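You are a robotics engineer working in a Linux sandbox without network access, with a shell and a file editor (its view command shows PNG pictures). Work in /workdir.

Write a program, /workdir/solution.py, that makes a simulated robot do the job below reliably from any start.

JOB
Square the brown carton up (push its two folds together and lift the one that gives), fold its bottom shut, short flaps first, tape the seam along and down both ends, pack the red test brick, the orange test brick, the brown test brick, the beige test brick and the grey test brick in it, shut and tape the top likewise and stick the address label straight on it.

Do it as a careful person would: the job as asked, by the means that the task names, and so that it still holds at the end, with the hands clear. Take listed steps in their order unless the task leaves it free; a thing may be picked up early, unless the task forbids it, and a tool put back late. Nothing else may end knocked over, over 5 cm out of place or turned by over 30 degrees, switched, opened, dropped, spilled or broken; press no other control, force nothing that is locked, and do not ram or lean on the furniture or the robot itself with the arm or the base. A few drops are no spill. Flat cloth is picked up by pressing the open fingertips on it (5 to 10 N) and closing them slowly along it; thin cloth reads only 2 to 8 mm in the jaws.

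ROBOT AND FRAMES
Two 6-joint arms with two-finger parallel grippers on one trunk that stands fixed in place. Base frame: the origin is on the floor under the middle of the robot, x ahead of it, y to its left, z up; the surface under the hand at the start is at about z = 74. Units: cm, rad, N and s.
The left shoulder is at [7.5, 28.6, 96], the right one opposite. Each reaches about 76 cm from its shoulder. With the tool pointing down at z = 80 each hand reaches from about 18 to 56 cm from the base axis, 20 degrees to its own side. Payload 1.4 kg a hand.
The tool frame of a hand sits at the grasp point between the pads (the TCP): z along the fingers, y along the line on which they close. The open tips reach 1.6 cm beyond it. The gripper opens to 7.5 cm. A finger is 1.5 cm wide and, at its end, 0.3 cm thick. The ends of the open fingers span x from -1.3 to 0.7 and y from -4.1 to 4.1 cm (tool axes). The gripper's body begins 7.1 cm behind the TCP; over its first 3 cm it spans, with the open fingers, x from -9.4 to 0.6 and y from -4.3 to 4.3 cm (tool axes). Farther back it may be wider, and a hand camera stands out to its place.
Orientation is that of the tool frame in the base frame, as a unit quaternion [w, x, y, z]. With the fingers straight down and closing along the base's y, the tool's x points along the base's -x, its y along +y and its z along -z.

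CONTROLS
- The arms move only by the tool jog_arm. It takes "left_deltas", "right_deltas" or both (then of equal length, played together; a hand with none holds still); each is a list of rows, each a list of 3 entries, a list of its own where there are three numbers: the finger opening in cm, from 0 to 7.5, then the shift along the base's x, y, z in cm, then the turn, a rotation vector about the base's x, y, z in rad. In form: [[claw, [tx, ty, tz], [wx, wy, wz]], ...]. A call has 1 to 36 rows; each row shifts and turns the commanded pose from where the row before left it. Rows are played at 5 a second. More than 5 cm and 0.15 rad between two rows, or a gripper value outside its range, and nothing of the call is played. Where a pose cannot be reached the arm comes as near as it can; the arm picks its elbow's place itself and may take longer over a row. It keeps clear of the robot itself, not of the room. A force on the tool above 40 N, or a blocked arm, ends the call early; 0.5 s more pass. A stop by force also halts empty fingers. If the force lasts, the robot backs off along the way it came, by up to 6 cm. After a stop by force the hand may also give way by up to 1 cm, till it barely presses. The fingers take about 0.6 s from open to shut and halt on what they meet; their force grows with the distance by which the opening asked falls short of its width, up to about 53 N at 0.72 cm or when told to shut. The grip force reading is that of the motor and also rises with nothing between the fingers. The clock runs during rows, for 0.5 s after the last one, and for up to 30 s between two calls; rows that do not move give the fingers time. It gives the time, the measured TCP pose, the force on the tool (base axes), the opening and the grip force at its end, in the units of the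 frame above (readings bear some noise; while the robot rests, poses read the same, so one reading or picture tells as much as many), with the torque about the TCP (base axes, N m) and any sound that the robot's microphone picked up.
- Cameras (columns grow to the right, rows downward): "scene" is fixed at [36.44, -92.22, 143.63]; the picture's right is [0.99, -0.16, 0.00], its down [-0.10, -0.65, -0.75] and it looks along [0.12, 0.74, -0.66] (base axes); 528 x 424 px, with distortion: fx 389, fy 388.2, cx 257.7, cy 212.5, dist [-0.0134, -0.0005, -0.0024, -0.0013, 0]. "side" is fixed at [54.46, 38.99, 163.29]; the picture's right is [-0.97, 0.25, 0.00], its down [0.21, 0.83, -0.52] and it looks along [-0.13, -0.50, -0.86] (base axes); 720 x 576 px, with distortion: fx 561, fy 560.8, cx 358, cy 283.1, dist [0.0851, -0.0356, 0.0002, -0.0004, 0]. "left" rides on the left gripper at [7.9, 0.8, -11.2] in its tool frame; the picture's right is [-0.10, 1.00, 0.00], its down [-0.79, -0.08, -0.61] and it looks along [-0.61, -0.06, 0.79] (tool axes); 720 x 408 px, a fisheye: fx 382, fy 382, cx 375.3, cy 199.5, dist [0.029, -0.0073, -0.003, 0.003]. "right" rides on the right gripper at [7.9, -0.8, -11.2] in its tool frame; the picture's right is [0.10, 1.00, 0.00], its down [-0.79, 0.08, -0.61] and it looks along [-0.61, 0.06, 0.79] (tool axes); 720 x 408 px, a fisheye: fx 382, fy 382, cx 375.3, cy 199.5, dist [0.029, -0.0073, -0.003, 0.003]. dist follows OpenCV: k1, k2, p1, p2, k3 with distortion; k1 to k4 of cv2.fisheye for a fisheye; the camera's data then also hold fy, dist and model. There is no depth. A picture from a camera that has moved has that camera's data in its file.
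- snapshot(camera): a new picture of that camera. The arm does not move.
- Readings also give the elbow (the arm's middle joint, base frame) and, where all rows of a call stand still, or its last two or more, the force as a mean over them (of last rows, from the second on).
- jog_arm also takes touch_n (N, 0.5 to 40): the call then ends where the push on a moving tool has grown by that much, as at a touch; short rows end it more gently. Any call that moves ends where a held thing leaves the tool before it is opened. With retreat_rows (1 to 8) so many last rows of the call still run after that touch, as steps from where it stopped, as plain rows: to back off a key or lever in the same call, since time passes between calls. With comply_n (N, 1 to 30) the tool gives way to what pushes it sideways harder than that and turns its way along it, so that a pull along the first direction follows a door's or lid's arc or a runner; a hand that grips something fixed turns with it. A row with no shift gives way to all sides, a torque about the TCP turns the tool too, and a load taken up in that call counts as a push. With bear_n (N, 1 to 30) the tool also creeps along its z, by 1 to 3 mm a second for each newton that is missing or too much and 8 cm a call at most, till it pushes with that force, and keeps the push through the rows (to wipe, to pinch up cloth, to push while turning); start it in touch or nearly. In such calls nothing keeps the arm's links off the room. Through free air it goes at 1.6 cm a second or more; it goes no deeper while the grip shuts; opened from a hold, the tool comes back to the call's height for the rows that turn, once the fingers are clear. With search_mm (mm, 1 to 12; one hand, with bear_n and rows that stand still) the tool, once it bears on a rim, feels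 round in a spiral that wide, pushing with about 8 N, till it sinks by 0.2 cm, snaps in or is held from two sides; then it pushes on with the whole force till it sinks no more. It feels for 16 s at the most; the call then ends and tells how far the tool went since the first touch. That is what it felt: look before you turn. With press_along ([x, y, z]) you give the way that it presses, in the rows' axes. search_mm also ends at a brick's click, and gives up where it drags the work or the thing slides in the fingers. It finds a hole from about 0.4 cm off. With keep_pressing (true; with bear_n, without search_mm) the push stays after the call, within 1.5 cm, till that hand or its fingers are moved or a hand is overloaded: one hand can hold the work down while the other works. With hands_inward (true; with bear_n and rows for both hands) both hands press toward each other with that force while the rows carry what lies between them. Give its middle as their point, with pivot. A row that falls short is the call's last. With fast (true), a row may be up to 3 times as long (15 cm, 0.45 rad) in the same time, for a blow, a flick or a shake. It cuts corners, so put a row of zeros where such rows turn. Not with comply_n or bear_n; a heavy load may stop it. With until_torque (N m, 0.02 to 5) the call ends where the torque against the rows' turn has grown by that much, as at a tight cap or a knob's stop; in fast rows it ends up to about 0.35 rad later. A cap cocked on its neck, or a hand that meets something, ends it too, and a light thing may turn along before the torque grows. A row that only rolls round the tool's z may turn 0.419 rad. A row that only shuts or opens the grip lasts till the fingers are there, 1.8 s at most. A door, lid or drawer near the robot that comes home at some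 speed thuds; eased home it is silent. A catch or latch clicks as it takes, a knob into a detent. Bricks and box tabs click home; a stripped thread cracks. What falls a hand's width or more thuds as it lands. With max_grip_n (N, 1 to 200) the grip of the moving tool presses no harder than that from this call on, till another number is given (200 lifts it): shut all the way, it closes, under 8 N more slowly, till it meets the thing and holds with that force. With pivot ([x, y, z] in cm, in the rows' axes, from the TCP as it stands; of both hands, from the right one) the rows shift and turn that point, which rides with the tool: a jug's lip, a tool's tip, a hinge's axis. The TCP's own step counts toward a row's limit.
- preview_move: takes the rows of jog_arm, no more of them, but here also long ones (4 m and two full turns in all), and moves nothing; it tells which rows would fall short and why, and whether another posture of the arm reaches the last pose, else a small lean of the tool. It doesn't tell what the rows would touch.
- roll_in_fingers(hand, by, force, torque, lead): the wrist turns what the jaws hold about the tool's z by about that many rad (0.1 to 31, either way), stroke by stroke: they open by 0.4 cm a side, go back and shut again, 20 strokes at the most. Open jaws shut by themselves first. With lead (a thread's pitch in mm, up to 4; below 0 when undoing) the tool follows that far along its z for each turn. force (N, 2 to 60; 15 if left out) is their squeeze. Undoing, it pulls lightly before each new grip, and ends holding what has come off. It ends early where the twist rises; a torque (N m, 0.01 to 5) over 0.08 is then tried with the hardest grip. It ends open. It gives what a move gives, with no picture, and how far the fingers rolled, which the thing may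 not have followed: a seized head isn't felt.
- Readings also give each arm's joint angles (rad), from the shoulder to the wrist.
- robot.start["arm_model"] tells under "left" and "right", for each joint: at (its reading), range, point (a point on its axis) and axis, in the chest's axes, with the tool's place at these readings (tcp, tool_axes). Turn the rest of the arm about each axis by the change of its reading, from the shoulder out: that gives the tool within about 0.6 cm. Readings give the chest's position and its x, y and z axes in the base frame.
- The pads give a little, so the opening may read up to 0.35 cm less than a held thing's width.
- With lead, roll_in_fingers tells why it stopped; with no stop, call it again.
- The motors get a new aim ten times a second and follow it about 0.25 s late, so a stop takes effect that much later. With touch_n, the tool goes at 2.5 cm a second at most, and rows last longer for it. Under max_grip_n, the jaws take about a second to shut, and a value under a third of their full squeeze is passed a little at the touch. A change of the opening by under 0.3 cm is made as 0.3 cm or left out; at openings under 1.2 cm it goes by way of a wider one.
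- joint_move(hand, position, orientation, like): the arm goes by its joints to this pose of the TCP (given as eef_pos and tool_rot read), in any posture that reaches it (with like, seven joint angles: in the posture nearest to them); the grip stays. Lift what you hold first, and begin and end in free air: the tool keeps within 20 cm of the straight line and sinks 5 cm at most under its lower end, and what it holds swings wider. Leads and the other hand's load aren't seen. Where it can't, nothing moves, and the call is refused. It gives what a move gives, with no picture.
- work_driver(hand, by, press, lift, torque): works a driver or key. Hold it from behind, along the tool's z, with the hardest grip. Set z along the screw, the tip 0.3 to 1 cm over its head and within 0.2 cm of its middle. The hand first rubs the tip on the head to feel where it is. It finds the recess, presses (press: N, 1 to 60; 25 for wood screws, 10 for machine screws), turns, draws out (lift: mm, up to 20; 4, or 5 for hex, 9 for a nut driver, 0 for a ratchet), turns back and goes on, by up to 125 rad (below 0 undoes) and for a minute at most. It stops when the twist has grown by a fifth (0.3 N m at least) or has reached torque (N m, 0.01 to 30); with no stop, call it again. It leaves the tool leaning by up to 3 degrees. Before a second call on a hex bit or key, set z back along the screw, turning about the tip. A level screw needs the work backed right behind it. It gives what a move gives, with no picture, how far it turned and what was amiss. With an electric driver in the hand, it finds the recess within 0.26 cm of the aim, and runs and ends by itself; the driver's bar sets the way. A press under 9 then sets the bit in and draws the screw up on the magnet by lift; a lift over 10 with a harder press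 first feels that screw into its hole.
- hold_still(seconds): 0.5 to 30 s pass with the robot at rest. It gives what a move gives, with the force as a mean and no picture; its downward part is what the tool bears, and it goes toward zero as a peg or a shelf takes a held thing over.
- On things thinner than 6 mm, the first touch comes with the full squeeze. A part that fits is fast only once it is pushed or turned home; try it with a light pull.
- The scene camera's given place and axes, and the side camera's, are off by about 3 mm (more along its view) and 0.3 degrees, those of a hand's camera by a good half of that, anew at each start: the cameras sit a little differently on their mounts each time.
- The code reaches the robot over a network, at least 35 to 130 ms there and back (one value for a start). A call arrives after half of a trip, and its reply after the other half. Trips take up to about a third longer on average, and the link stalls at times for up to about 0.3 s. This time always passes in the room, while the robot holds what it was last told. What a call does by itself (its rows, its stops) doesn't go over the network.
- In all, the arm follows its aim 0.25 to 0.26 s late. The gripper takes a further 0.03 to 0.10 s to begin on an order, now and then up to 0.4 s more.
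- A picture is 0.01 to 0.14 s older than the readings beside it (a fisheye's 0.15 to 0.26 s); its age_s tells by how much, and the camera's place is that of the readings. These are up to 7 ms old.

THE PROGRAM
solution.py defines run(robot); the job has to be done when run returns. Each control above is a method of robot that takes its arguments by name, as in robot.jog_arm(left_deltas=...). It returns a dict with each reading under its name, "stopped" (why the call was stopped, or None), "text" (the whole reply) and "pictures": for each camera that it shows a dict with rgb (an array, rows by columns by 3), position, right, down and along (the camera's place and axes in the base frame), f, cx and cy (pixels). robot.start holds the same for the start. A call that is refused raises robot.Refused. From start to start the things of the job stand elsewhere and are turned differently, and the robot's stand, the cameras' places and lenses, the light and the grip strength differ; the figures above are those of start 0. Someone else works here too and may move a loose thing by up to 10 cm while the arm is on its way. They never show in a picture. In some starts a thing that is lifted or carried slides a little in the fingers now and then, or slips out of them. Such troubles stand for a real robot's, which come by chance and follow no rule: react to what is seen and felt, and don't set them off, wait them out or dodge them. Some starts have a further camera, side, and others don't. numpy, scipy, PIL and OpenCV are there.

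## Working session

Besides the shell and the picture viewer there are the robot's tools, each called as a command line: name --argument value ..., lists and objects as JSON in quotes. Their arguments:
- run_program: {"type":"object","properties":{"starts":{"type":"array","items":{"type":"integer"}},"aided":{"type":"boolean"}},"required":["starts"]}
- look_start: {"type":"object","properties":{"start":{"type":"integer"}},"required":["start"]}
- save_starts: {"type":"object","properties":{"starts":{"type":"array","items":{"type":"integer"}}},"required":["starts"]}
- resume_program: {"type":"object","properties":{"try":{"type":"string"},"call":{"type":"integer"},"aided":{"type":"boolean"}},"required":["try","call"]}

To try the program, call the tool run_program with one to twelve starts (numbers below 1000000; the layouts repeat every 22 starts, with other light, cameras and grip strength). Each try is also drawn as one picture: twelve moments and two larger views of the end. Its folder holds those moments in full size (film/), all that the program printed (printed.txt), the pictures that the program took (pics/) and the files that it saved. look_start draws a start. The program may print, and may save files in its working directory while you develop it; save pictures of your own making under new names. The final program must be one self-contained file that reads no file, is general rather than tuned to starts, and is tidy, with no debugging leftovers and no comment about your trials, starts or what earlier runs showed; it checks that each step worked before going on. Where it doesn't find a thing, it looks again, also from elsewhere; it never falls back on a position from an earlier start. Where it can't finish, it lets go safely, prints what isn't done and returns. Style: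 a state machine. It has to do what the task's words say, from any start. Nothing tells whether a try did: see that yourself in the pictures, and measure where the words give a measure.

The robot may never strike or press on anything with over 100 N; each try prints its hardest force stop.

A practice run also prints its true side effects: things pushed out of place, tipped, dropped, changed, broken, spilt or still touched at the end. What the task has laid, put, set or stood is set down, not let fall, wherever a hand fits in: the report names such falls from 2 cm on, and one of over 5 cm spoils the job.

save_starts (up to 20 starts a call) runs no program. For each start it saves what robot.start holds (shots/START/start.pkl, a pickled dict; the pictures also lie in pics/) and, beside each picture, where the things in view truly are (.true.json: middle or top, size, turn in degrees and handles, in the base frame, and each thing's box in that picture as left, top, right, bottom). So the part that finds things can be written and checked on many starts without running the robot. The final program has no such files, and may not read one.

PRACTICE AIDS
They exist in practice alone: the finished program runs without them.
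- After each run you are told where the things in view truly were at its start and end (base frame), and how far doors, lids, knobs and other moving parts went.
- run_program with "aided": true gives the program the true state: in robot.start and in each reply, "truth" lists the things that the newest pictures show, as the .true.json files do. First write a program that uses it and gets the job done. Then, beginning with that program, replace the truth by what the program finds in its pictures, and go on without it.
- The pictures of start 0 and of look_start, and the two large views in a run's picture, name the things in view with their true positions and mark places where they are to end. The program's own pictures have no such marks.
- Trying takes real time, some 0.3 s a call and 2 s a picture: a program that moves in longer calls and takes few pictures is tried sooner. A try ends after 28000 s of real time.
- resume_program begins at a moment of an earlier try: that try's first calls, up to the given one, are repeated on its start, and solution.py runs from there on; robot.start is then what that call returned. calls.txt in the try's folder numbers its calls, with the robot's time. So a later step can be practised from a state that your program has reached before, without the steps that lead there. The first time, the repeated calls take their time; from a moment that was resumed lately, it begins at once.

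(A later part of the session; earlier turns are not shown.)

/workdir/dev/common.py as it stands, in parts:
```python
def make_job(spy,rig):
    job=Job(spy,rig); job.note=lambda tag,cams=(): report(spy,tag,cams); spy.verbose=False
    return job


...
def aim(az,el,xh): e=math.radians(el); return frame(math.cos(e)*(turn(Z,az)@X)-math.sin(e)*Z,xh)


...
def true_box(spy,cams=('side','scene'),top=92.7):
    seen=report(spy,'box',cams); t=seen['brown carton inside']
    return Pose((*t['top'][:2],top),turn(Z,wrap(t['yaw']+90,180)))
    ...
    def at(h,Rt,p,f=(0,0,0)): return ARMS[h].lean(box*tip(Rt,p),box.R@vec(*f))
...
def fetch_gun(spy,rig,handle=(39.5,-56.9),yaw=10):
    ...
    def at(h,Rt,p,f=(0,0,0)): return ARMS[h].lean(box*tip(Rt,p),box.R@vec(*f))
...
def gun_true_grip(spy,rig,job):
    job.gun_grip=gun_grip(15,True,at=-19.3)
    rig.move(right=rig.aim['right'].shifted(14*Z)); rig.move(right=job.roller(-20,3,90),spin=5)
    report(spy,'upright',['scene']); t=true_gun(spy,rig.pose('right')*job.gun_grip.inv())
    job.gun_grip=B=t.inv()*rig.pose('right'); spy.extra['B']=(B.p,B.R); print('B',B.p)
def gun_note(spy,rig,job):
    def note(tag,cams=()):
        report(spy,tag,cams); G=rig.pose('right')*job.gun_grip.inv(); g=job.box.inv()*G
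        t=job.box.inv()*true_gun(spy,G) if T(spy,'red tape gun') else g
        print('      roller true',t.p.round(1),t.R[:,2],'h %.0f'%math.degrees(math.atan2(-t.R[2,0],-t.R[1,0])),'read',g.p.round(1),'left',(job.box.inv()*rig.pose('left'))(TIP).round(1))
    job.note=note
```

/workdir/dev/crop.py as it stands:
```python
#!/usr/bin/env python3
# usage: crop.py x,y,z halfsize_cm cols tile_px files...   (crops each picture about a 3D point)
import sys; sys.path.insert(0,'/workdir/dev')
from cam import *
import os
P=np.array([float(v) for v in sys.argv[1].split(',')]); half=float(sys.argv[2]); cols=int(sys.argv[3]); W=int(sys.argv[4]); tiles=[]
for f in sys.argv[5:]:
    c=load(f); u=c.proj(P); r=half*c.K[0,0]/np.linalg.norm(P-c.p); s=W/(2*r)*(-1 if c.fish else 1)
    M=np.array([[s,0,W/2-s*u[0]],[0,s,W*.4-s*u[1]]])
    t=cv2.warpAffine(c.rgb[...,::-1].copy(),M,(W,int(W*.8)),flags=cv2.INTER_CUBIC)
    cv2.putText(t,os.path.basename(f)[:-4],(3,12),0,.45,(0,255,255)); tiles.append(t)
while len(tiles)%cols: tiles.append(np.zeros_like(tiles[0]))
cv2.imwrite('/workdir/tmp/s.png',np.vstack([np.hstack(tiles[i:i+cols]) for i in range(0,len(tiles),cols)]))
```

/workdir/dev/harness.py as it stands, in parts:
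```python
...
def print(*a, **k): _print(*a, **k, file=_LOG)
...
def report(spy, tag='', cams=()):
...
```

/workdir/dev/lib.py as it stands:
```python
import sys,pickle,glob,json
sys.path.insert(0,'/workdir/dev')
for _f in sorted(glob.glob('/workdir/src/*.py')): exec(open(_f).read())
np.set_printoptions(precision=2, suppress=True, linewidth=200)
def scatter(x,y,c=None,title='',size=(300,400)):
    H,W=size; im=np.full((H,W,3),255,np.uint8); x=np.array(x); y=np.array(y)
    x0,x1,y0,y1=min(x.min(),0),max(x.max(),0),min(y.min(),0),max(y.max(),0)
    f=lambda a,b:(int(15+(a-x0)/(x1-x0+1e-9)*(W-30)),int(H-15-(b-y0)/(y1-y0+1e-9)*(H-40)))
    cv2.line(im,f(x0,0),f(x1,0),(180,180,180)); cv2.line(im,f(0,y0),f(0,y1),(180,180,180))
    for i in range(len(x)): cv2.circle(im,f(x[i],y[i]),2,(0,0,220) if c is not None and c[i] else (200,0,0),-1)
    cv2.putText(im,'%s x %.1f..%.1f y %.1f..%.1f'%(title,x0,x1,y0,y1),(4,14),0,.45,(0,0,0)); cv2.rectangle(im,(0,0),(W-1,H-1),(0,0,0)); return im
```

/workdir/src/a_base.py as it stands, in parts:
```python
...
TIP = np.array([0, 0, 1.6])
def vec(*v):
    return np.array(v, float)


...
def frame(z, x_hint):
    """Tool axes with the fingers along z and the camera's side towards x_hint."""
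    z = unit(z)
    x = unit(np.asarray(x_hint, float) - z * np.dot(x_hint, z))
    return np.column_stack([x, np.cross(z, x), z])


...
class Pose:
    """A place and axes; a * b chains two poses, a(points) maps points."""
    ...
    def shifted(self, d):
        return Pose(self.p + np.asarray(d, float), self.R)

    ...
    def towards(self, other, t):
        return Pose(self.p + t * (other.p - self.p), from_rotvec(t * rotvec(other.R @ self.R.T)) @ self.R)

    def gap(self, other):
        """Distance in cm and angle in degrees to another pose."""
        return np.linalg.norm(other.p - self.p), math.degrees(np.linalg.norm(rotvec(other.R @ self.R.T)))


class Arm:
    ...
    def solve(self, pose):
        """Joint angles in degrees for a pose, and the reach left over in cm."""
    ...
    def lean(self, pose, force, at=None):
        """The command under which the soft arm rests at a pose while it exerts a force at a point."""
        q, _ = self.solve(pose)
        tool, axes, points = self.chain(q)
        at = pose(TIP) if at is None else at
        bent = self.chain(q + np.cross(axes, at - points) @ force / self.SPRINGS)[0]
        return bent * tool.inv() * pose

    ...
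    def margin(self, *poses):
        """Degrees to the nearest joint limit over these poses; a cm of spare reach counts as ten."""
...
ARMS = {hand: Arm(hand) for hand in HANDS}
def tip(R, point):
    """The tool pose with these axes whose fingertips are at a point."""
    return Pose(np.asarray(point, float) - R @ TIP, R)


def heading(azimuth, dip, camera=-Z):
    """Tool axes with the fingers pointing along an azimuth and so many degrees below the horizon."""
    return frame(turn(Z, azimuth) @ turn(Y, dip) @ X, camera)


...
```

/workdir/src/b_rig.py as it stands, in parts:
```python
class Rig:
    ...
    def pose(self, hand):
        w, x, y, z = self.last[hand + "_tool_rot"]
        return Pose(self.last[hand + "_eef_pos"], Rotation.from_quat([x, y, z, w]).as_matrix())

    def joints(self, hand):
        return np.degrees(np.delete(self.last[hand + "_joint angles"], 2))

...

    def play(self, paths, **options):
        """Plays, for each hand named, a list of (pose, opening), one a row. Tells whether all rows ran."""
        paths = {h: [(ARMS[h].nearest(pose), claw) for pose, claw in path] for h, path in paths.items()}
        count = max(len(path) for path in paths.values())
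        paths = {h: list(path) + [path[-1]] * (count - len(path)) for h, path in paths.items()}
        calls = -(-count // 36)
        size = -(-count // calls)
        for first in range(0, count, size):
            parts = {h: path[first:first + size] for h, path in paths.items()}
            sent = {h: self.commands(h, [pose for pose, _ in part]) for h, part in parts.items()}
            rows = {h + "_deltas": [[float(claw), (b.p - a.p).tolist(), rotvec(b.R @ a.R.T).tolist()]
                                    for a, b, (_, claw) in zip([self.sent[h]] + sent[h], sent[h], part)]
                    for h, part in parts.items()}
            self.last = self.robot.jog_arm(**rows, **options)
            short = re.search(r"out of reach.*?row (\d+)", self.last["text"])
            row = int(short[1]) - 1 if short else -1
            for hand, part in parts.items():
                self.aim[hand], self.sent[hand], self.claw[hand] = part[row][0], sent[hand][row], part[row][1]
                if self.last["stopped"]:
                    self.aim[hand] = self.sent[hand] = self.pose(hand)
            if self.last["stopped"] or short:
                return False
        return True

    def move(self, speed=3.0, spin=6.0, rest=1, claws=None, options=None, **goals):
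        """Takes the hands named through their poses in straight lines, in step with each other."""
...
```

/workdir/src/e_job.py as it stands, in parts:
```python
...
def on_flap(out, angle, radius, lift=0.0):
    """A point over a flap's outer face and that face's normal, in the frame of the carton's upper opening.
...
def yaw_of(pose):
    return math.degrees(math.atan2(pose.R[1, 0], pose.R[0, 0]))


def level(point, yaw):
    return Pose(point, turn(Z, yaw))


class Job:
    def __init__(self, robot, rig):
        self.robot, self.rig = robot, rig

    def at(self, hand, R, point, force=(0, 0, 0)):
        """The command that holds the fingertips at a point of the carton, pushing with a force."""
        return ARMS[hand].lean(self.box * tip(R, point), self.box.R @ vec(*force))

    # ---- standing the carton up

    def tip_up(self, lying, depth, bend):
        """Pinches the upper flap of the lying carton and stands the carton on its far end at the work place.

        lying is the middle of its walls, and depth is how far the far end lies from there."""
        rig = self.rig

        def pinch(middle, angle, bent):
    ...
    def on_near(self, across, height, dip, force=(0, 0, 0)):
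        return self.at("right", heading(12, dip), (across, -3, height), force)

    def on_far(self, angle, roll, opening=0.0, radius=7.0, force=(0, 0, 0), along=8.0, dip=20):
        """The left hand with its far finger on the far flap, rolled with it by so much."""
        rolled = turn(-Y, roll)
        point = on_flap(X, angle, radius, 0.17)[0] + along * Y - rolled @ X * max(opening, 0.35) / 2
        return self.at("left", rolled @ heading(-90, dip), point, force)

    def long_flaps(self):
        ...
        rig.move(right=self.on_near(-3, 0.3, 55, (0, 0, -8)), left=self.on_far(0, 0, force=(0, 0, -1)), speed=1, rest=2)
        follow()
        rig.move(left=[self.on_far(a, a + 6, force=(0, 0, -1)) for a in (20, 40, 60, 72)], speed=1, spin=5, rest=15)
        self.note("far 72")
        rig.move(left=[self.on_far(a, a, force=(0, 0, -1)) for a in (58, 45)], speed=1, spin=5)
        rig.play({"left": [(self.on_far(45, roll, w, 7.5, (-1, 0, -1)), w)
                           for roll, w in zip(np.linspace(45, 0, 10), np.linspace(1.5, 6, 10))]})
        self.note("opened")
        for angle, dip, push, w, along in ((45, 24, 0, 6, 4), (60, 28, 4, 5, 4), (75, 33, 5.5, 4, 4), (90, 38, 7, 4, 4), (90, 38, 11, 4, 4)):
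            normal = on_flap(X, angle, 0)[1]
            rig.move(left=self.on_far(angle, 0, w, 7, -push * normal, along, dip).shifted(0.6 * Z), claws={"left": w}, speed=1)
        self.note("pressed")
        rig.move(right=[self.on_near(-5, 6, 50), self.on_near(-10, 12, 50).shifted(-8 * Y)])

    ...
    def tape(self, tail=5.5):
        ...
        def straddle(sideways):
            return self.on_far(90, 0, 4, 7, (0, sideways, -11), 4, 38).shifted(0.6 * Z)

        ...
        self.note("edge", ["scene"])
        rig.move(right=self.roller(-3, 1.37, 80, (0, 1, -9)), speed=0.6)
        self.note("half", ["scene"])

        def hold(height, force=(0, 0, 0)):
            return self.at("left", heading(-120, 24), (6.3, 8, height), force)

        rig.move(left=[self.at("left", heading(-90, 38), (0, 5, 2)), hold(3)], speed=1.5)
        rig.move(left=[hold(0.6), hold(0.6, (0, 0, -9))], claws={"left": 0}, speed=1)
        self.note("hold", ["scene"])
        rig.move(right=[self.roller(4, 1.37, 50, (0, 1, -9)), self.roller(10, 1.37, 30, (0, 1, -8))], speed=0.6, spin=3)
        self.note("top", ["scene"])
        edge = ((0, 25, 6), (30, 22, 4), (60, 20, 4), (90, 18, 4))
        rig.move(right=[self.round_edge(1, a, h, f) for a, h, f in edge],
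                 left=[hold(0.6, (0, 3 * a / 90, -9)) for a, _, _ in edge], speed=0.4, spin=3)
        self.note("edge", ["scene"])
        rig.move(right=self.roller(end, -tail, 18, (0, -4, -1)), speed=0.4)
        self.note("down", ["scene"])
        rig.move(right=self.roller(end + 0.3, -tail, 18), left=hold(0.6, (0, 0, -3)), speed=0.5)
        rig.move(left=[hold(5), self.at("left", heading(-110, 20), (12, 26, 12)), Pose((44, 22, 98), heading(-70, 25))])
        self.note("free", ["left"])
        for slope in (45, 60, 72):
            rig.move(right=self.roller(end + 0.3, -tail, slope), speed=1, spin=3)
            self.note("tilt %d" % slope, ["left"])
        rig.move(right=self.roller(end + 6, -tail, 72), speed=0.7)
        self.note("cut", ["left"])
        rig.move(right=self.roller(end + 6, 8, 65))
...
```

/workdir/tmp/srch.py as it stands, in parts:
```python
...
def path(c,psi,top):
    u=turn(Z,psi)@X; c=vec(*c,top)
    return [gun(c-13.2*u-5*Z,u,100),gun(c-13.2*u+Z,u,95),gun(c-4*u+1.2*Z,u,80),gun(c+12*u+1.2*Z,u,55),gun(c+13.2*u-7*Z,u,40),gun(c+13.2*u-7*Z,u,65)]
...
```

View /workdir/tmp/s.png

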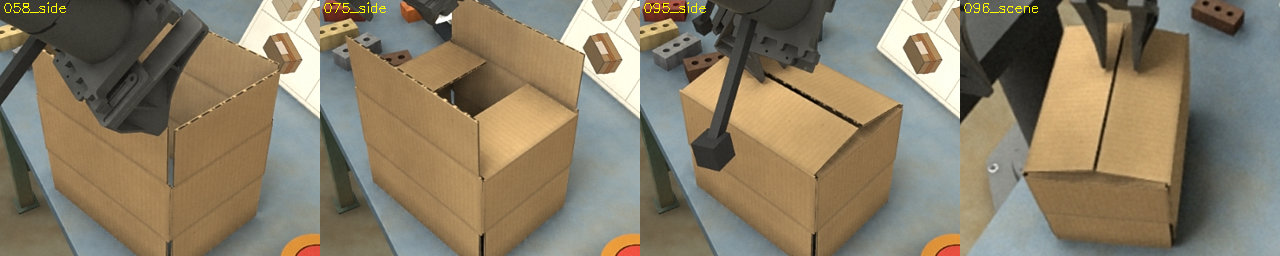

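```bash
cd /workdir && cat > tmp/q.py <<'E'
exec(open('dev/lib.py').read())
L=ARMS['left']
def case(name,box,along,dip,f,az=-90):
    P=box*tip(heading(az,dip),(0,along,.6)); C=L.lean(P,-f*Z); q=L.solve(P)[0]
    print(name,along,dip,f,'gap %.1f cm %.1f deg'%P.gap(C),'dq',(L.solve(C)[0]-q).round(1),'margin %.0f %.0f'%(L.margin(P),L.margin(C)))
case('036 ok',level((41.8,-24.1,92.7),-2),8,38,11)
case('039 ok',level((41.7,-24.8,92.7),-2),8,38,10)
case('045 blocked',level((41.1,-27.2,84.5),17),8,38,11)
case('046 blocked',level((41.2,-25.7,92.7),18),4,38,11)
for W in ((42,-27),(46,-28)):
  for along in (8,5):
    for dip in (38,45,50,55): case('new',level((*W,92.7),20),along,dip,11)
E
python3 tmp/q.py; grep -h -i "blocked" runs/0[34]*/log.txt | cut -c1-110; tail -5 runs/046*/calls.txt
```

```text
036 ok 8 38 11 gap 8.7 cm 15.8 deg dq [0.  4.4 3.  7.9 4.2 0. ] margin 48 47
039 ok 8 38 10 gap 8.0 cm 14.5 deg dq [0.  4.  2.7 7.2 3.8 0. ] margin 44 48
045 blocked 8 38 11 gap 10.7 cm 18.2 deg dq [ 0.   4.5  3.1 10.5  1.6 -0. ] margin 72 71
046 blocked 4 38 11 gap 10.7 cm 18.6 deg dq [-0.   4.7  3.3 10.6  1.5 -0. ] margin 52 56
new 8 38 11 gap 10.5 cm 18.5 deg dq [ 0.   4.5  3.3 10.6  1.4  0. ] margin 63 62
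new 8 45 11 gap 9.5 cm 16.8 deg dq [0.  4.5 3.1 9.1 1.3 0. ] margin 47 48
new 8 50 11 gap 8.7 cm 15.5 deg dq [-0.   4.5  3.   8.   1.1 -0. ] margin 25 29
new 8 55 11 gap 7.8 cm 14.1 deg dq [-0.   4.5  2.7  6.8  1.   0. ] margin 3 5
new 5 38 11 gap 10.9 cm 18.8 deg dq [-0.   4.8  3.3 10.7  1.3  0. ] margin 50 54
new 5 45 11 gap 9.8 cm 17.1 deg dq [-0.   4.8  3.1  9.2  1.2 -0. ] margin 20 25
new 5 50 11 gap 8.8 cm 15.7 deg dq [-0.   6.2  0.   9.5  1.1  0. ] margin -1 -1
new 5 55 11 gap 8.9 cm 15.8 deg dq [-0.   6.6  0.   9.2  0.9  0.2] margin -23 -23
new 8 38 11 gap 10.8 cm 18.6 deg dq [ 0.   4.8  3.3 10.5  1.6  0. ] margin 46 52
new 8 45 11 gap 9.7 cm 17.0 deg dq [ 0.   4.8  3.1  9.   1.5 -0. ] margin 16 20
new 8 50 11 gap 8.9 cm 15.9 deg dq [-0.   6.3  0.   9.5  1.3  0.1] margin -5 -5
new 8 55 11 gap 9.0 cm 16.0 deg dq [-0.   6.7  0.   9.2  1.1  0.3] margin -27 -26
new 5 38 11 gap 11.2 cm 18.9 deg dq [ 0.   5.   3.3 10.5  1.5 -0. ] margin 19 24
new 5 45 11 gap 10.3 cm 17.8 deg dq [-0.   6.7  0.  11.   1.4  0.1] margin -10 -10
new 5 50 11 gap 10.4 cm 18.0 deg dq [-0.   7.2  0.  10.7  1.3  0.3] margin -31 -31
new 5 55 11 gap 10.5 cm 18.0 deg dq [-0.1  7.6  0.  10.3  1.1  0.5] margin -53 -52
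#117 t395 jog l p[ 46.  -14.9  96.9] F[ 0.  4. 16.] w3.46 stops so far: 3, the hardest at 40 N // stopped in r
#113 t389 jog l p[ 48.8 -15.1  99. ] F[2. 4. 5.] w3.98 stops so far: 3, the hardest at 40 N // stopped in row 
#114 t393 jog l p[ 46.4 -14.2  94.9] F[2. 5. 9.] w3.98 stops so far: 4, the hardest at 40 N // stopped in row 
#272 t707 jog l p[ 38.8 -19.5  87.5] F[-0.  1. 12.] w4.00 stops so far: 4, the hardest at 40 N // stopped in r
#71 t169 jog l p[ 40.2 -22.5  96.4] F[-0.  2.  0.] w4.01 stops so far: 3, the hardest at 40 N // stopped in ro
70 166.9 s jog_arm
71 169.1 s jog_arm
72 171.5 s jog_arm
73 171.6 s snapshot
74 171.8 s snapshot
```

```bash
cd /workdir && dev/x 46 72 <<'E'
def experiment(spy, rig):
    job=make_job(spy,rig); job.box=level((41.2,-26.2,92.7),20); L=ARMS['left']
    def P(az,dip,f,u=4): return job.at('left',frame(heading(az,dip)[:,2],np.cross(X,heading(az,dip)[:,2])*-1),(0,u,.6),(0,0,-f))
    for az,dip in ((-90,38),(-90,25),(-90,45)):
        rig.move(left=P(az,dip,6),speed=1)
        for f in np.arange(7,15,.5):
            ok=rig.move(left=P(az,dip,f),speed=1,rest=2)
            if not ok: print('BLOCKED',az,dip,f,'previous',last); break
            last=('gap %.1f cm %.1f deg'%rig.pose('left').gap(rig.sent['left']),(L.solve(rig.sent['left'])[0]-rig.joints('left')).round(1))
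            if f in (8,9,10,11): report(spy,'f %s'%f)
    rig.move(left=P(-90,38,8),speed=1)
    for n in (11,13):
        rig.last=spy.jog_arm(left_deltas=[[4,[0,0,0],[0,0,0]]]*15,bear_n=n,press_along=[0,0,-1],keep_pressing=True); print(rig.last['text'][-300:]); report(spy,'bear %d'%n)
E
```

```text
built e45
```

resume_program --try "046_start4" --call 72 --aided true

```text
start 4: the program crashed; ended at 172 s after 1 calls; force stops 0; side effects: carton back bottom is still touched; carton front bottom is still touched; picture: runs/047_start4/film.png
truly, at the start (base frame, cm): brown carton middle [47.0, -11.5, 74.2], turned -90.0 degrees; test brick middle [41.1, 32.6, 75.6], turned -29.0 degrees; brown carton inside top [42.5, -11.5, 82.8], turned -90.0 degrees; test brick middle [56.7, 25.4, 75.6], turned 179.0 degrees; test brick middle [41.7, 8.1, 75.6], turned 173.0 degrees; test brick middle [36.0, 24.0, 75.6], turned 2.0 degrees; test brick middle [38.1, 16.0, 75.6], turned 20.0 degrees; address label middle [58.5, 13.0, 81.5], turned -90.0 degrees; brown carton left bottom flap middle [38.0, -8.0, 74.9], turned to 0.0 degrees (shut 90.0, open 0.0); brown carton front bottom flap middle [37.6, -11.5, 74.2], turned to 0.0 degrees (shut 90.0, open 0.0); brown carton left wall middle [47.0, -8.0, 74.9], turned to 2.0 degrees (shut 90.0, open 0.0); brown carton back bottom flap middle [37.6, -28.5, 75.2], turned to 0.0 degrees (shut 90.0, open 0.0); brown carton right bottom flap middle [38.0, -32.0, 74.5], turned to -0.0 degrees (shut 90.0, open 0.0); brown carton left top flap middle [56.0, -8.0, 74.9], turned to 0.0 degrees (shut 90.0, open 0.0); brown carton back wall middle [47.0, -28.5, 75.2], turned to 178.0 degrees (shut 90.0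, open 0.0); label feeder middle [61.1, 13.0, 77.7], turned -90.0 degrees
truly, at the end (base frame, cm): brown carton middle [33.0, -29.1, 87.6], turned -70.0 degrees; test brick middle [41.1, 32.6, 75.6], turned -29.0 degrees; brown carton inside top [41.2, -26.2, 92.1], turned -70.0 degrees; test brick middle [56.7, 25.4, 75.6], turned 179.0 degrees; test brick middle [41.7, 8.1, 75.6], turned 173.0 degrees; test brick middle [36.0, 24.0, 75.6], turned 2.0 degrees; test brick middle [38.1, 16.0, 75.6], turned 20.0 degrees; address label middle [58.5, 13.0, 81.5], turned -90.0 degrees; brown carton left bottom flap middle [38.6, -19.0, 92.4], turned to 89.3 degrees (shut 90.0, open 0.0); brown carton back bottom flap middle [45.5, -25.0, 93.6], turned to 77.5 degrees (shut 90.0, open 0.0); brown carton front bottom flap middle [37.0, -27.7, 93.4], turned to 80.2 degrees (shut 90.0, open 0.0); brown carton left wall middle [37.2, -14.9, 87.6], turned to 88.9 degrees (shut 90.0, open 0.0); brown carton back wall middle [49.5, -23.6, 87.6], turned to 91.1 degrees (shut 90.0, open 0.0); brown carton right bottom flap middle [44.0, -33.8, 92.4], turned to 89.3 degrees (shut 90.0, open 0.0); brown carton right wall middle [45.3, -37.8, 87.6], turned to 88.9 degrees (shut 90.0, open 0.0); brown carton left top flap middle [37.2, -14.9, 78.7], turned to 0.0 degrees (shut 90.0, open 0.0)
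truly, parts that move: brown carton left bottom flap turns from 90 (shut) to 0 (open) degrees: 0 at the start, 0 to 142.2 on the way, 89.3 at the end; brown carton front bottom flap turns from 90 (shut) to 0 (open) degrees: 0 at the start, -1.5 to 90.3 on the way, 80.2 at the end; brown carton left wall turns from 90 (shut) to 0 (open) degrees: 2 at the start, 2 to 90.9 on the way, 88.9 at the end; brown carton back bottom flap turns from 90 (shut) to 0 (open) degrees: 0 at the start, -9.9 to 90.3 on the way, 77.5 at the end; brown carton right bottom flap turns from 90 (shut) to 0 (open) degrees: -0 at the start, -0 to 147.6 on the way, 89.3 at the end; brown carton left top flap turns from 90 (shut) to 0 (open) degrees: 0 at the start, 0 to 0 on the way, 0 at the end; brown carton back wall turns from 90 (shut) to 0 (open) degrees: 178 at the start, 89.1 to 178 on the way, 91.1 at the end; brown carton right wall turns from 90 (shut) to 0 (open) degrees: 90.9 at the start, 82.9 to 90.9 on the way, 88.9 at the end
Traceback (most recent call last):
  File "solution.py", line 601, in run
    experiment(spy, rig)
    ~~~~~~~~~~^^^^^^^^^^
  File "solution.py", line 751, in experiment
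    rig.move(left=P(az,dip,6),speed=1)
    ~~~~~~~~^^^^^^^^^^^^^^^^^^^^^^^^^^
  File "solution.py", line 250, in move
    return self.play({h: path + [path[-1]] * rest for h, path in paths.items()}, **(options or {}))
           ~~~~~~~~~^^^^^^^^^^^^^^^^^^^^^^^^^^^^^^^^^^^^^^^^^^^^^^^^^^^^^^^^^^^^^^^^^^^^^^^^^^^^^^^
  File "solution.py", line 226, in play
    self.last = self.robot.jog_arm(**rows, **options)
                ~~~~~~~~~~~~~~~~~~^^^^^^^^^^^^^^^^^^^
  File "solution.py", line 536, in call
    r = f(**kw)
Refused: row 28 steps farther than a row can; nothing moved
```

```bash
cd /workdir && dev/o 170 | sed -E 's/(ktf|ftf|ltf|rtf|kw|rw|lw|lbf|rbf) -?[0-9]+; //g; s/; pe gun.*//' | grep -v '^right_\|^chest'
```

```text
(no output)
```

```bash
cd /workdir && python3 - <<'E'
s=open('/workdir/src/b_rig.py').read()
old=s[s.index('        count = max(len(path) for path in paths.values())\n'):s.index('        calls = -(-count // 36)')]
new='''        count = max(len(path) for path in paths.values())
        paths = self.even({h: list(path) + [path[-1]] * (count - len(path)) for h, path in paths.items()})
        count = max(len(path) for path in paths.values())
'''
s=s.replace(old,new)
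s=s.replace('''    def play(self''','''    def even(self, paths):
        """The same paths with every step that is too long for a row split up."""
        out, before = {h: [] for h in paths}, dict(self.aim)
        for step in zip(*paths.values()):
            gaps = [before[h].gap(pose) for h, (pose, _) in zip(paths, step)]
            n = max(1, *(math.ceil(max(d / 3.6, a / 6.5)) for d, a in gaps))
            for h, (pose, claw) in zip(paths, step):
                out[h] += [(before[h].towards(pose, (i + 1) / n), claw) for i in range(n)]
                before[h] = pose
        return out

    def play(self''')
open('/workdir/src/b_rig.py','w').write(s)
E
sed 's/frame(heading(az,dip)\[:,2\],np.cross(X,heading(az,dip)\[:,2\])\*-1)/heading(az,dip)/' exps/e45.py | dev/x 46 72
```

```text
built e46
```

resume_program --try "046_start4" --call 72 --aided true

```text
start 4: the program ran to its end; ended at 204 s after 15 calls; force stops 0; side effects: carton back bottom is still touched; carton front bottom is still touched; picture: runs/048_start4/film.png
truly, at the start (base frame, cm): brown carton middle [47.0, -11.5, 74.2], turned -90.0 degrees; test brick middle [41.1, 32.6, 75.6], turned -29.0 degrees; brown carton inside top [42.5, -11.5, 82.8], turned -90.0 degrees; test brick middle [56.7, 25.4, 75.6], turned 179.0 degrees; test brick middle [41.7, 8.1, 75.6], turned 173.0 degrees; test brick middle [36.0, 24.0, 75.6], turned 2.0 degrees; test brick middle [38.1, 16.0, 75.6], turned 20.0 degrees; address label middle [58.5, 13.0, 81.5], turned -90.0 degrees; brown carton left bottom flap middle [38.0, -8.0, 74.9], turned to 0.0 degrees (shut 90.0, open 0.0); brown carton front bottom flap middle [37.6, -11.5, 74.2], turned to 0.0 degrees (shut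 90.0, open 0.0); brown carton left wall middle [47.0, -8.0, 74.9], turned to 2.0 degrees (shut 90.0, open 0.0); brown carton back bottom flap middle [37.6, -28.5, 75.2], turned to 0.0 degrees (shut 90.0, open 0.0); brown carton right bottom flap middle [38.0, -32.0, 74.5], turned to -0.0 degrees (shut 90.0, open 0.0); brown carton left top flap middle [56.0, -8.0, 74.9], turned to 0.0 degrees (shut 90.0, open 0.0); brown carton back wall middle [47.0, -28.5, 75.2], turned to 178.0 degrees (shut 90.0, open 0.0); label feeder middle [61.1, 13.0, 77.7], turned -90.0 degrees
truly, at the end (base frame, cm): brown carton middle [33.2, -29.6, 87.6], turned -71.0 degrees; test brick middle [41.1, 32.6, 75.6], turned -29.0 degrees; brown carton inside top [41.4, -26.7, 92.1], turned -71.0 degrees; test brick middle [56.7, 25.4, 75.6], turned 179.0 degrees; test brick middle [41.7, 8.1, 75.6], turned 173.0 degrees; test brick middle [36.0, 24.0, 75.6], turned 2.0 degrees; test brick middle [38.1, 16.0, 75.6], turned 20.0 degrees; address label middle [58.5, 13.0, 81.5], turned -90.0 degrees; brown carton left bottom flap middle [38.8, -19.4, 92.4], turned to 89.1 degrees (shut 90.0, open 0.0); brown carton back bottom flap middle [45.8, -25.4, 93.9], turned to 74.3 degrees (shut 90.0, open 0.0); brown carton front bottom flap middle [37.2, -28.2, 93.7], turned to 76.9 degrees (shut 90.0, open 0.0); brown carton left wall middle [37.4, -15.3, 87.6], turned to 89.2 degrees (shut 90.0, open 0.0); brown carton right bottom flap middle [44.1, -34.2, 92.4], turned to 89.3 degrees (shut 90.0, open 0.0); brown carton back wall middle [49.7, -24.0, 87.6], turned to 90.8 degrees (shut 90.0, open 0.0); brown carton right wall middle [45.5, -38.3, 87.6], turned to 89.2 degrees (shut 90.0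, open 0.0); brown carton left top flap middle [37.4, -15.3, 78.7], turned to 0.0 degrees (shut 90.0, open 0.0)
truly, parts that move: brown carton left bottom flap turns from 90 (shut) to 0 (open) degrees: 0 at the start, 0 to 90 on the way, 89.1 at the end; brown carton front bottom flap turns from 90 (shut) to 0 (open) degrees: 0 at the start, 0 to 90.3 on the way, 76.9 at the end; brown carton left wall turns from 90 (shut) to 0 (open) degrees: 2 at the start, 2 to 89.2 on the way, 89.2 at the end; brown carton back bottom flap turns from 90 (shut) to 0 (open) degrees: 0 at the start, 0 to 90.3 on the way, 74.3 at the end; brown carton right bottom flap turns from 90 (shut) to 0 (open) degrees: -0 at the start, -0 to 90 on the way, 89.3 at the end; brown carton left top flap turns from 90 (shut) to 0 (open) degrees: 0 at the start, 0 to 0 on the way, 0 at the end; brown carton back wall turns from 90 (shut) to 0 (open) degrees: 178 at the start, 90.8 to 178 on the way, 90.8 at the end; brown carton right wall turns from 90 (shut) to 0 (open) degrees: 88.9 at the start, 88.9 to 89.2 on the way, 89.2 at the end
```

```bash
cd /workdir && dev/o 170 | sed -E 's/(ktf|ftf|ltf|rtf|kw|rw|lw|lbf|rbf) -?[0-9]+; //g; s/; pe gun.*//' | grep -v '^right_\|^chest'
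```

```text
#76 t178 jog l p[ 40.4 -22.8  97. ] F[-1.  1. 12.] w4.01 stopped in row 3 (left hand): the arm was blocked (hand on something outside); the commanded pose is now the meas
BLOCKED -90 38 8.0 previous ('gap 8.8 cm 13.4 deg', array([0.2, 3.4, 4.8, 5.2, 1.4, 0.2]))
#78 t183 jog l p[ 40.  -22.2  97.1] F[-3.  2. 11.] w4.01 stopped in row 4 (left hand): the arm was blocked (hand on something outside); the commanded pose is now the meas
BLOCKED -90 25 7.0 previous ('gap 8.8 cm 13.4 deg', array([0.2, 3.4, 4.8, 5.2, 1.4, 0.2]))
   TRUE f 8.0 kbf 90; fbf 90; carton [33.0, -29.1, 87.6] yaw -70.0 tilt 90
#84 t193 jog l p[ 40.7 -23.2  96.7] F[-3.  6. 13.] w4.01 stopped in row 3 (left hand): the arm was blocked (hand on something outside); the commanded pose is now the meas
BLOCKED -90 45 9.0 previous ('gap 9.1 cm 14.3 deg', array([ 0.1,  2. ,  7.6,  4.7,  0.8, -0.6]))
es: [-0.588, -0.176, 0.0, 1.674, 1.103, 0.883, -0.944]
left joints allow a turn about the tool's z of: [1.92, -2.269]

   TRUE bear 11 kbf 90; fbf 90; carton [33.2, -29.6, 87.6] yaw -71.0 tilt 90
#87 t204 jog l p[ 40.6 -23.6  96.9] F[ 0. -1. 13.] w4.01 stopped in row 15 (left hand): the arm was blocked (hand on something outside); the commanded pose is now the mea
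urn about the tool's z of: [1.92, -2.269]

stopped in row 15 (left hand): the arm was blocked (hand on something outside); the commanded pose is now the measured one
   TRUE bear 13 kbf 74; fbf 77; carton [33.2, -29.6, 87.6] yaw -71.0 tilt 90
```

```bash
cd /workdir
python3 - <<'E'
s=open('/workdir/src/e_job.py').read()
old=s[s.index('        for angle, dip, push, w, along in'):s.index('        self.note("pressed")')]
new='''        for angle, dip, push, w in ((45, 24, 0, 6), (60, 30, 4, 5), (75, 36, 5, 4), (90, 42, 6, 4)):
            normal = on_flap(X, angle, 0)[1]
            rig.move(left=self.on_far(angle, 0, w, 7, -push * normal, 6, dip).shifted(0.6 * Z), claws={"left": w}, speed=1)
        for _ in range(2):
            self.bear_down(self.box * tip(heading(-90, 42), (0, 6, 0)), 11)
'''
s=s.replace(old,new)
s=s.replace('''    # ---- standing''','''    def bearing(self, pose, force):
        """The command with which the left hand exerts a force at a pose, or as much of it as the soft arm allows."""
        force = self.box.R @ vec(*force)
        reach = pose.gap(ARMS["left"].lean(pose, force))[0]
        return ARMS["left"].lean(pose, force * min(1.0, 8.4 / max(reach, 1e-6)))

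    def bear_down(self, pose, push):
        """Presses the left fingertips down at a pose, from the height at which they are read to be."""
        self.rest = pose.shifted((self.rig.pose("left")(TIP) - pose(TIP)) * Z)
        self.rig.move(left=self.bearing(self.rest, (0, 0, -push)), speed=1, rest=2)

    # ---- standing''')
s=s.replace('''            return self.on_far(90, 0, 4, 7, (0, sideways, -11), 4, 38).shifted(0.6 * Z)''','''            return self.bearing(self.rest, (0, sideways, -11))''')
s=s.replace('''        rig.move(left=[hold(0.6), hold(0.6, (0, 0, -9))], claws={"left": 0}, speed=1)
''','''        rig.move(left=[hold(0.6), hold(0.6, (0, 0, -3))], claws={"left": 0}, speed=1)
        self.bear_down(hold(0.6), 9)
''')
s=s.replace('left=[hold(0.6, (0, 3 * a / 90, -9)) for a, _, _ in edge]','left=[self.bearing(self.rest, (0, 3 * a / 90, -9)) for a, _, _ in edge]')
s=s.replace('left=hold(0.6, (0, 0, -3)), speed=0.5','left=self.bearing(self.rest, (0, 0, -3)), speed=0.5')
open('/workdir/src/e_job.py','w').write(s)
E
dev/x 46 70 <<'E'
def experiment(spy, rig):
    job=make_job(spy,rig); job.box=level((41.2,-26.0,92.7),19)
    rig.move(left=job.on_far(90,0,4,7,(0,0,-6),6,42).shifted(.6*Z),speed=1)
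    for _ in range(2): job.bear_down(job.box*tip(heading(-90,42),(0,6,0)),11); job.note('bear')
    rig.move(right=[job.on_near(-5, 6, 50), job.on_near(-10, 12, 50).shifted(-8 * Y)])
    rig.move(right=Pose((33,-48,103),rig.aim['right'].R)); fetch_gun(spy,rig)
    job.box=true_box(spy); print(job.box.p,yaw_of(job.box))
    gun_true_grip(spy,rig,job); spy.extra['rest']=(job.rest.p,job.rest.R); gun_note(spy,rig,job); job.note('start')
    print('CALL',spy.n)
    job.tape()
E
```

```text
built e47
```

resume_program --try "046_start4" --call 70 --aided true

```text
start 4: the program crashed; ended at 226 s after 34 calls; force stops 0; side effects: carton back bottom is still touched; carton front bottom is still touched; picture: runs/049_start4/film.png
truly, at the start (base frame, cm): brown carton middle [47.0, -11.5, 74.2], turned -90.0 degrees; test brick middle [41.1, 32.6, 75.6], turned -29.0 degrees; brown carton inside top [42.5, -11.5, 82.8], turned -90.0 degrees; test brick middle [56.7, 25.4, 75.6], turned 179.0 degrees; test brick middle [41.7, 8.1, 75.6], turned 173.0 degrees; test brick middle [36.0, 24.0, 75.6], turned 2.0 degrees; test brick middle [38.1, 16.0, 75.6], turned 20.0 degrees; address label middle [58.5, 13.0, 81.5], turned -90.0 degrees; brown carton left bottom flap middle [38.0, -8.0, 74.9], turned to 0.0 degrees (shut 90.0, open 0.0); brown carton front bottom flap middle [37.6, -11.5, 74.2], turned to 0.0 degrees (shut 90.0, open 0.0); brown carton left wall middle [47.0, -8.0, 74.9], turned to 2.0 degrees (shut 90.0, open 0.0); brown carton back bottom flap middle [37.6, -28.5, 75.2], turned to 0.0 degrees (shut 90.0, open 0.0); brown carton right bottom flap middle [38.0, -32.0, 74.5], turned to -0.0 degrees (shut 90.0, open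 0.0); brown carton left top flap middle [56.0, -8.0, 74.9], turned to 0.0 degrees (shut 90.0, open 0.0); brown carton back wall middle [47.0, -28.5, 75.2], turned to 178.0 degrees (shut 90.0, open 0.0); label feeder middle [61.1, 13.0, 77.7], turned -90.0 degrees
truly, at the end (base frame, cm): brown carton middle [32.6, -29.0, 87.6], turned -72.0 degrees; test brick middle [41.1, 32.6, 75.6], turned -29.0 degrees; brown carton inside top [40.8, -26.2, 92.1], turned -72.0 degrees; test brick middle [56.7, 25.4, 75.6], turned 179.0 degrees; test brick middle [41.7, 8.1, 75.6], turned 173.0 degrees; test brick middle [36.0, 24.0, 75.6], turned 2.0 degrees; test brick middle [38.1, 16.0, 75.6], turned 20.0 degrees; address label middle [58.5, 13.0, 81.5], turned -90.0 degrees; brown carton left bottom flap middle [38.3, -18.9, 92.3], turned to 90.0 degrees (shut 90.0, open 0.0); brown carton left wall middle [37.0, -14.8, 87.6], turned to 89.3 degrees (shut 90.0, open 0.0); brown carton back bottom flap middle [45.0, -25.0, 92.7], turned to 90.3 degrees (shut 90.0, open 0.0); brown carton front bottom flap middle [36.7, -27.6, 92.7], turned to 90.2 degrees (shut 90.0, open 0.0); brown carton back wall middle [49.1, -23.7, 87.6], turned to 90.7 degrees (shut 90.0, open 0.0); brown carton right bottom flap middle [43.4, -33.8, 92.3], turned to 90.0 degrees (shut 90.0, open 0.0); brown carton left top flap middle [37.0, -14.8, 78.6], turned to 0.0 degrees (shut 90.0, open 0.0); brown carton back top flap middle [49.1, -23.7, 78.3], turned to 0.8 degrees (shut 90.0, open 0.0)
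truly, parts that move: brown carton left bottom flap turns from 90 (shut) to 0 (open) degrees: 0 at the start, 0 to 142.5 on the way, 90 at the end; brown carton front bottom flap turns from 90 (shut) to 0 (open) degrees: 0 at the start, -1.5 to 90.3 on the way, 90.2 at the end; brown carton left wall turns from 90 (shut) to 0 (open) degrees: 2 at the start, 2 to 90.9 on the way, 89.3 at the end; brown carton back bottom flap turns from 90 (shut) to 0 (open) degrees: 0 at the start, -9.9 to 90.3 on the way, 90.3 at the end; brown carton right bottom flap turns from 90 (shut) to 0 (open) degrees: -0 at the start, -0 to 146.7 on the way, 90 at the end; brown carton left top flap turns from 90 (shut) to 0 (open) degrees: 0 at the start, 0 to 0 on the way, 0 at the end; brown carton back wall turns from 90 (shut) to 0 (open) degrees: 178 at the start, 89.1 to 178 on the way, 90.7 at the end; brown carton right wall turns from 90 (shut) to 0 (open) degrees: 90.9 at the start, 81.8 to 90.9 on the way, 89.3 at the end
Traceback (most recent call last):
  File "solution.py", line 627, in run
    experiment(spy, rig)
    ~~~~~~~~~~^^^^^^^^^^
  File "solution.py", line 780, in experiment
    gun_true_grip(spy,rig,job); spy.extra['rest']=(job.rest.p,job.rest.R); gun_note(spy,rig,job); job.note('start')
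    ~~~~~~~~~~~~~^^^^^^^^^^^^^
  File "solution.py", line 765, in gun_true_grip
    report(spy,'upright',['scene']); t=true_gun(spy,rig.pose('right')*job.gun_grip.inv())
                                       ~~~~~~~~^^^^^^^^^^^^^^^^^^^^^^^^^^^^^^^^^^^^^^^^^^
  File "solution.py", line 658, in true_gun
    t = T(spy, 'red tape gun')[0]
        ~~~~~~~~~~~~~~~~~~~~~~^^^
IndexError: list index out of range
```

```bash
cd /workdir && dev/o 170 | sed -E 's/(ktf|ftf|ltf|rtf|kw|rw|lw|lbf|rbf) -?[0-9]+; //g; s/; pe gun.*//' | grep -v '^right_\|^chest'; d=$(dev/l)/pics; dev/crop.py 41,-26,90 19 4 320 $(ls $d/*scene.png | tail -8) $(ls $d/*left.png | tail -6| sed -n '1p;4p;5p;6p')
```

```text
   TRUE bear kbf 90; fbf 90; carton [33.2, -28.8, 87.6] yaw -72.0 tilt 90
   TRUE bear kbf 90; fbf 90; carton [33.2, -28.8, 87.6] yaw -72.0 tilt 90
   TRUE staged kbf 90; fbf 90; carton [32.6, -29.0, 87.6] yaw -72.0 tilt 90
   TRUE box kbf 90; fbf 90; carton [32.6, -29.0, 87.6] yaw -72.0 tilt 90
[ 40.8 -26.2  92.7] 18.0
   TRUE upright kbf 90; fbf 90; carton [32.6, -29.0, 87.6] yaw -72.0 tilt 90ls: cannot access '/workdir/runs/049_start4//pics/*left.png': No such file or directory
```

View /workdir/tmp/s.png

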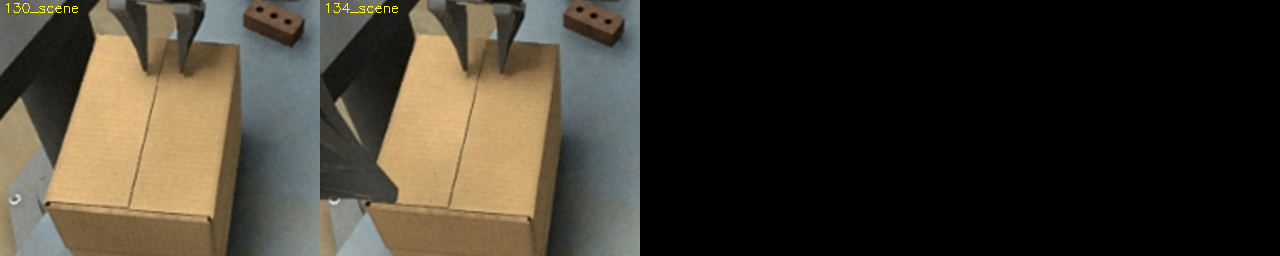

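```bash
cd /workdir; ls; ls runs | tail -5; cat runs/049_start4/printed.txt | tail -40; tail -30 runs/049_start4/calls.txt | cut -c1-160; ls runs/049_start4/pics runs/049_start4/film
```

```text
__pycache__
dev
exps
pics
runs
shots
solution.py
src
start0
tmp
045_start4
046_start4
047_start4
048_start4
049_start4
Traceback (most recent call last):
  File "solution.py", line 627, in run
    experiment(spy, rig)
    ~~~~~~~~~~^^^^^^^^^^
  File "solution.py", line 780, in experiment
    gun_true_grip(spy,rig,job); spy.extra['rest']=(job.rest.p,job.rest.R); gun_note(spy,rig,job); job.note('start')
    ~~~~~~~~~~~~~^^^^^^^^^^^^^
  File "solution.py", line 765, in gun_true_grip
    report(spy,'upright',['scene']); t=true_gun(spy,rig.pose('right')*job.gun_grip.inv())
                                       ~~~~~~~~^^^^^^^^^^^^^^^^^^^^^^^^^^^^^^^^^^^^^^^^^^
  File "solution.py", line 658, in true_gun
    t = T(spy, 'red tape gun')[0]
        ~~~~~~~~~~~~~~~~~~~~~~^^^
IndexError: list index out of range
75 175.1 s jog_arm
76 177.8 s jog_arm
77 178.8 s jog_arm
78 179.8 s jog_arm
79 181.5 s jog_arm
80 182.5 s jog_arm
81 183.5 s jog_arm
82 185.0 s jog_arm
83 186.8 s jog_arm
84 189.4 s jog_arm
85 191.3 s jog_arm
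86 192.3 s jog_arm
87 193.3 s jog_arm
88 195.2 s jog_arm
89 196.7 s jog_arm
90 196.8 s snapshot
91 202.1 s jog_arm
92 203.2 s jog_arm
93 204.2 s jog_arm
94 206.3 s jog_arm
95 210.1 s jog_arm
96 211.5 s jog_arm
97 213.2 s jog_arm
98 215.4 s jog_arm
99 215.5 s snapshot
100 215.7 s snapshot
101 217.5 s jog_arm
102 222.0 s jog_arm
103 226.2 s jog_arm
104 226.3 s snapshot
runs/049_start4/film:
00_58s.png
01_70s.png
02_84s.png
03_97s.png
04_115s.png
05_137s.png
06_145s.png
07_164s.png
08_184s.png
09_204s.png
10_216s.png
11_226s.png

runs/049_start4/pics:
118_right.json
118_right.png
129_side.json
129_side.png
130_scene.json
130_scene.png
134_scene.json
134_scene.png
```

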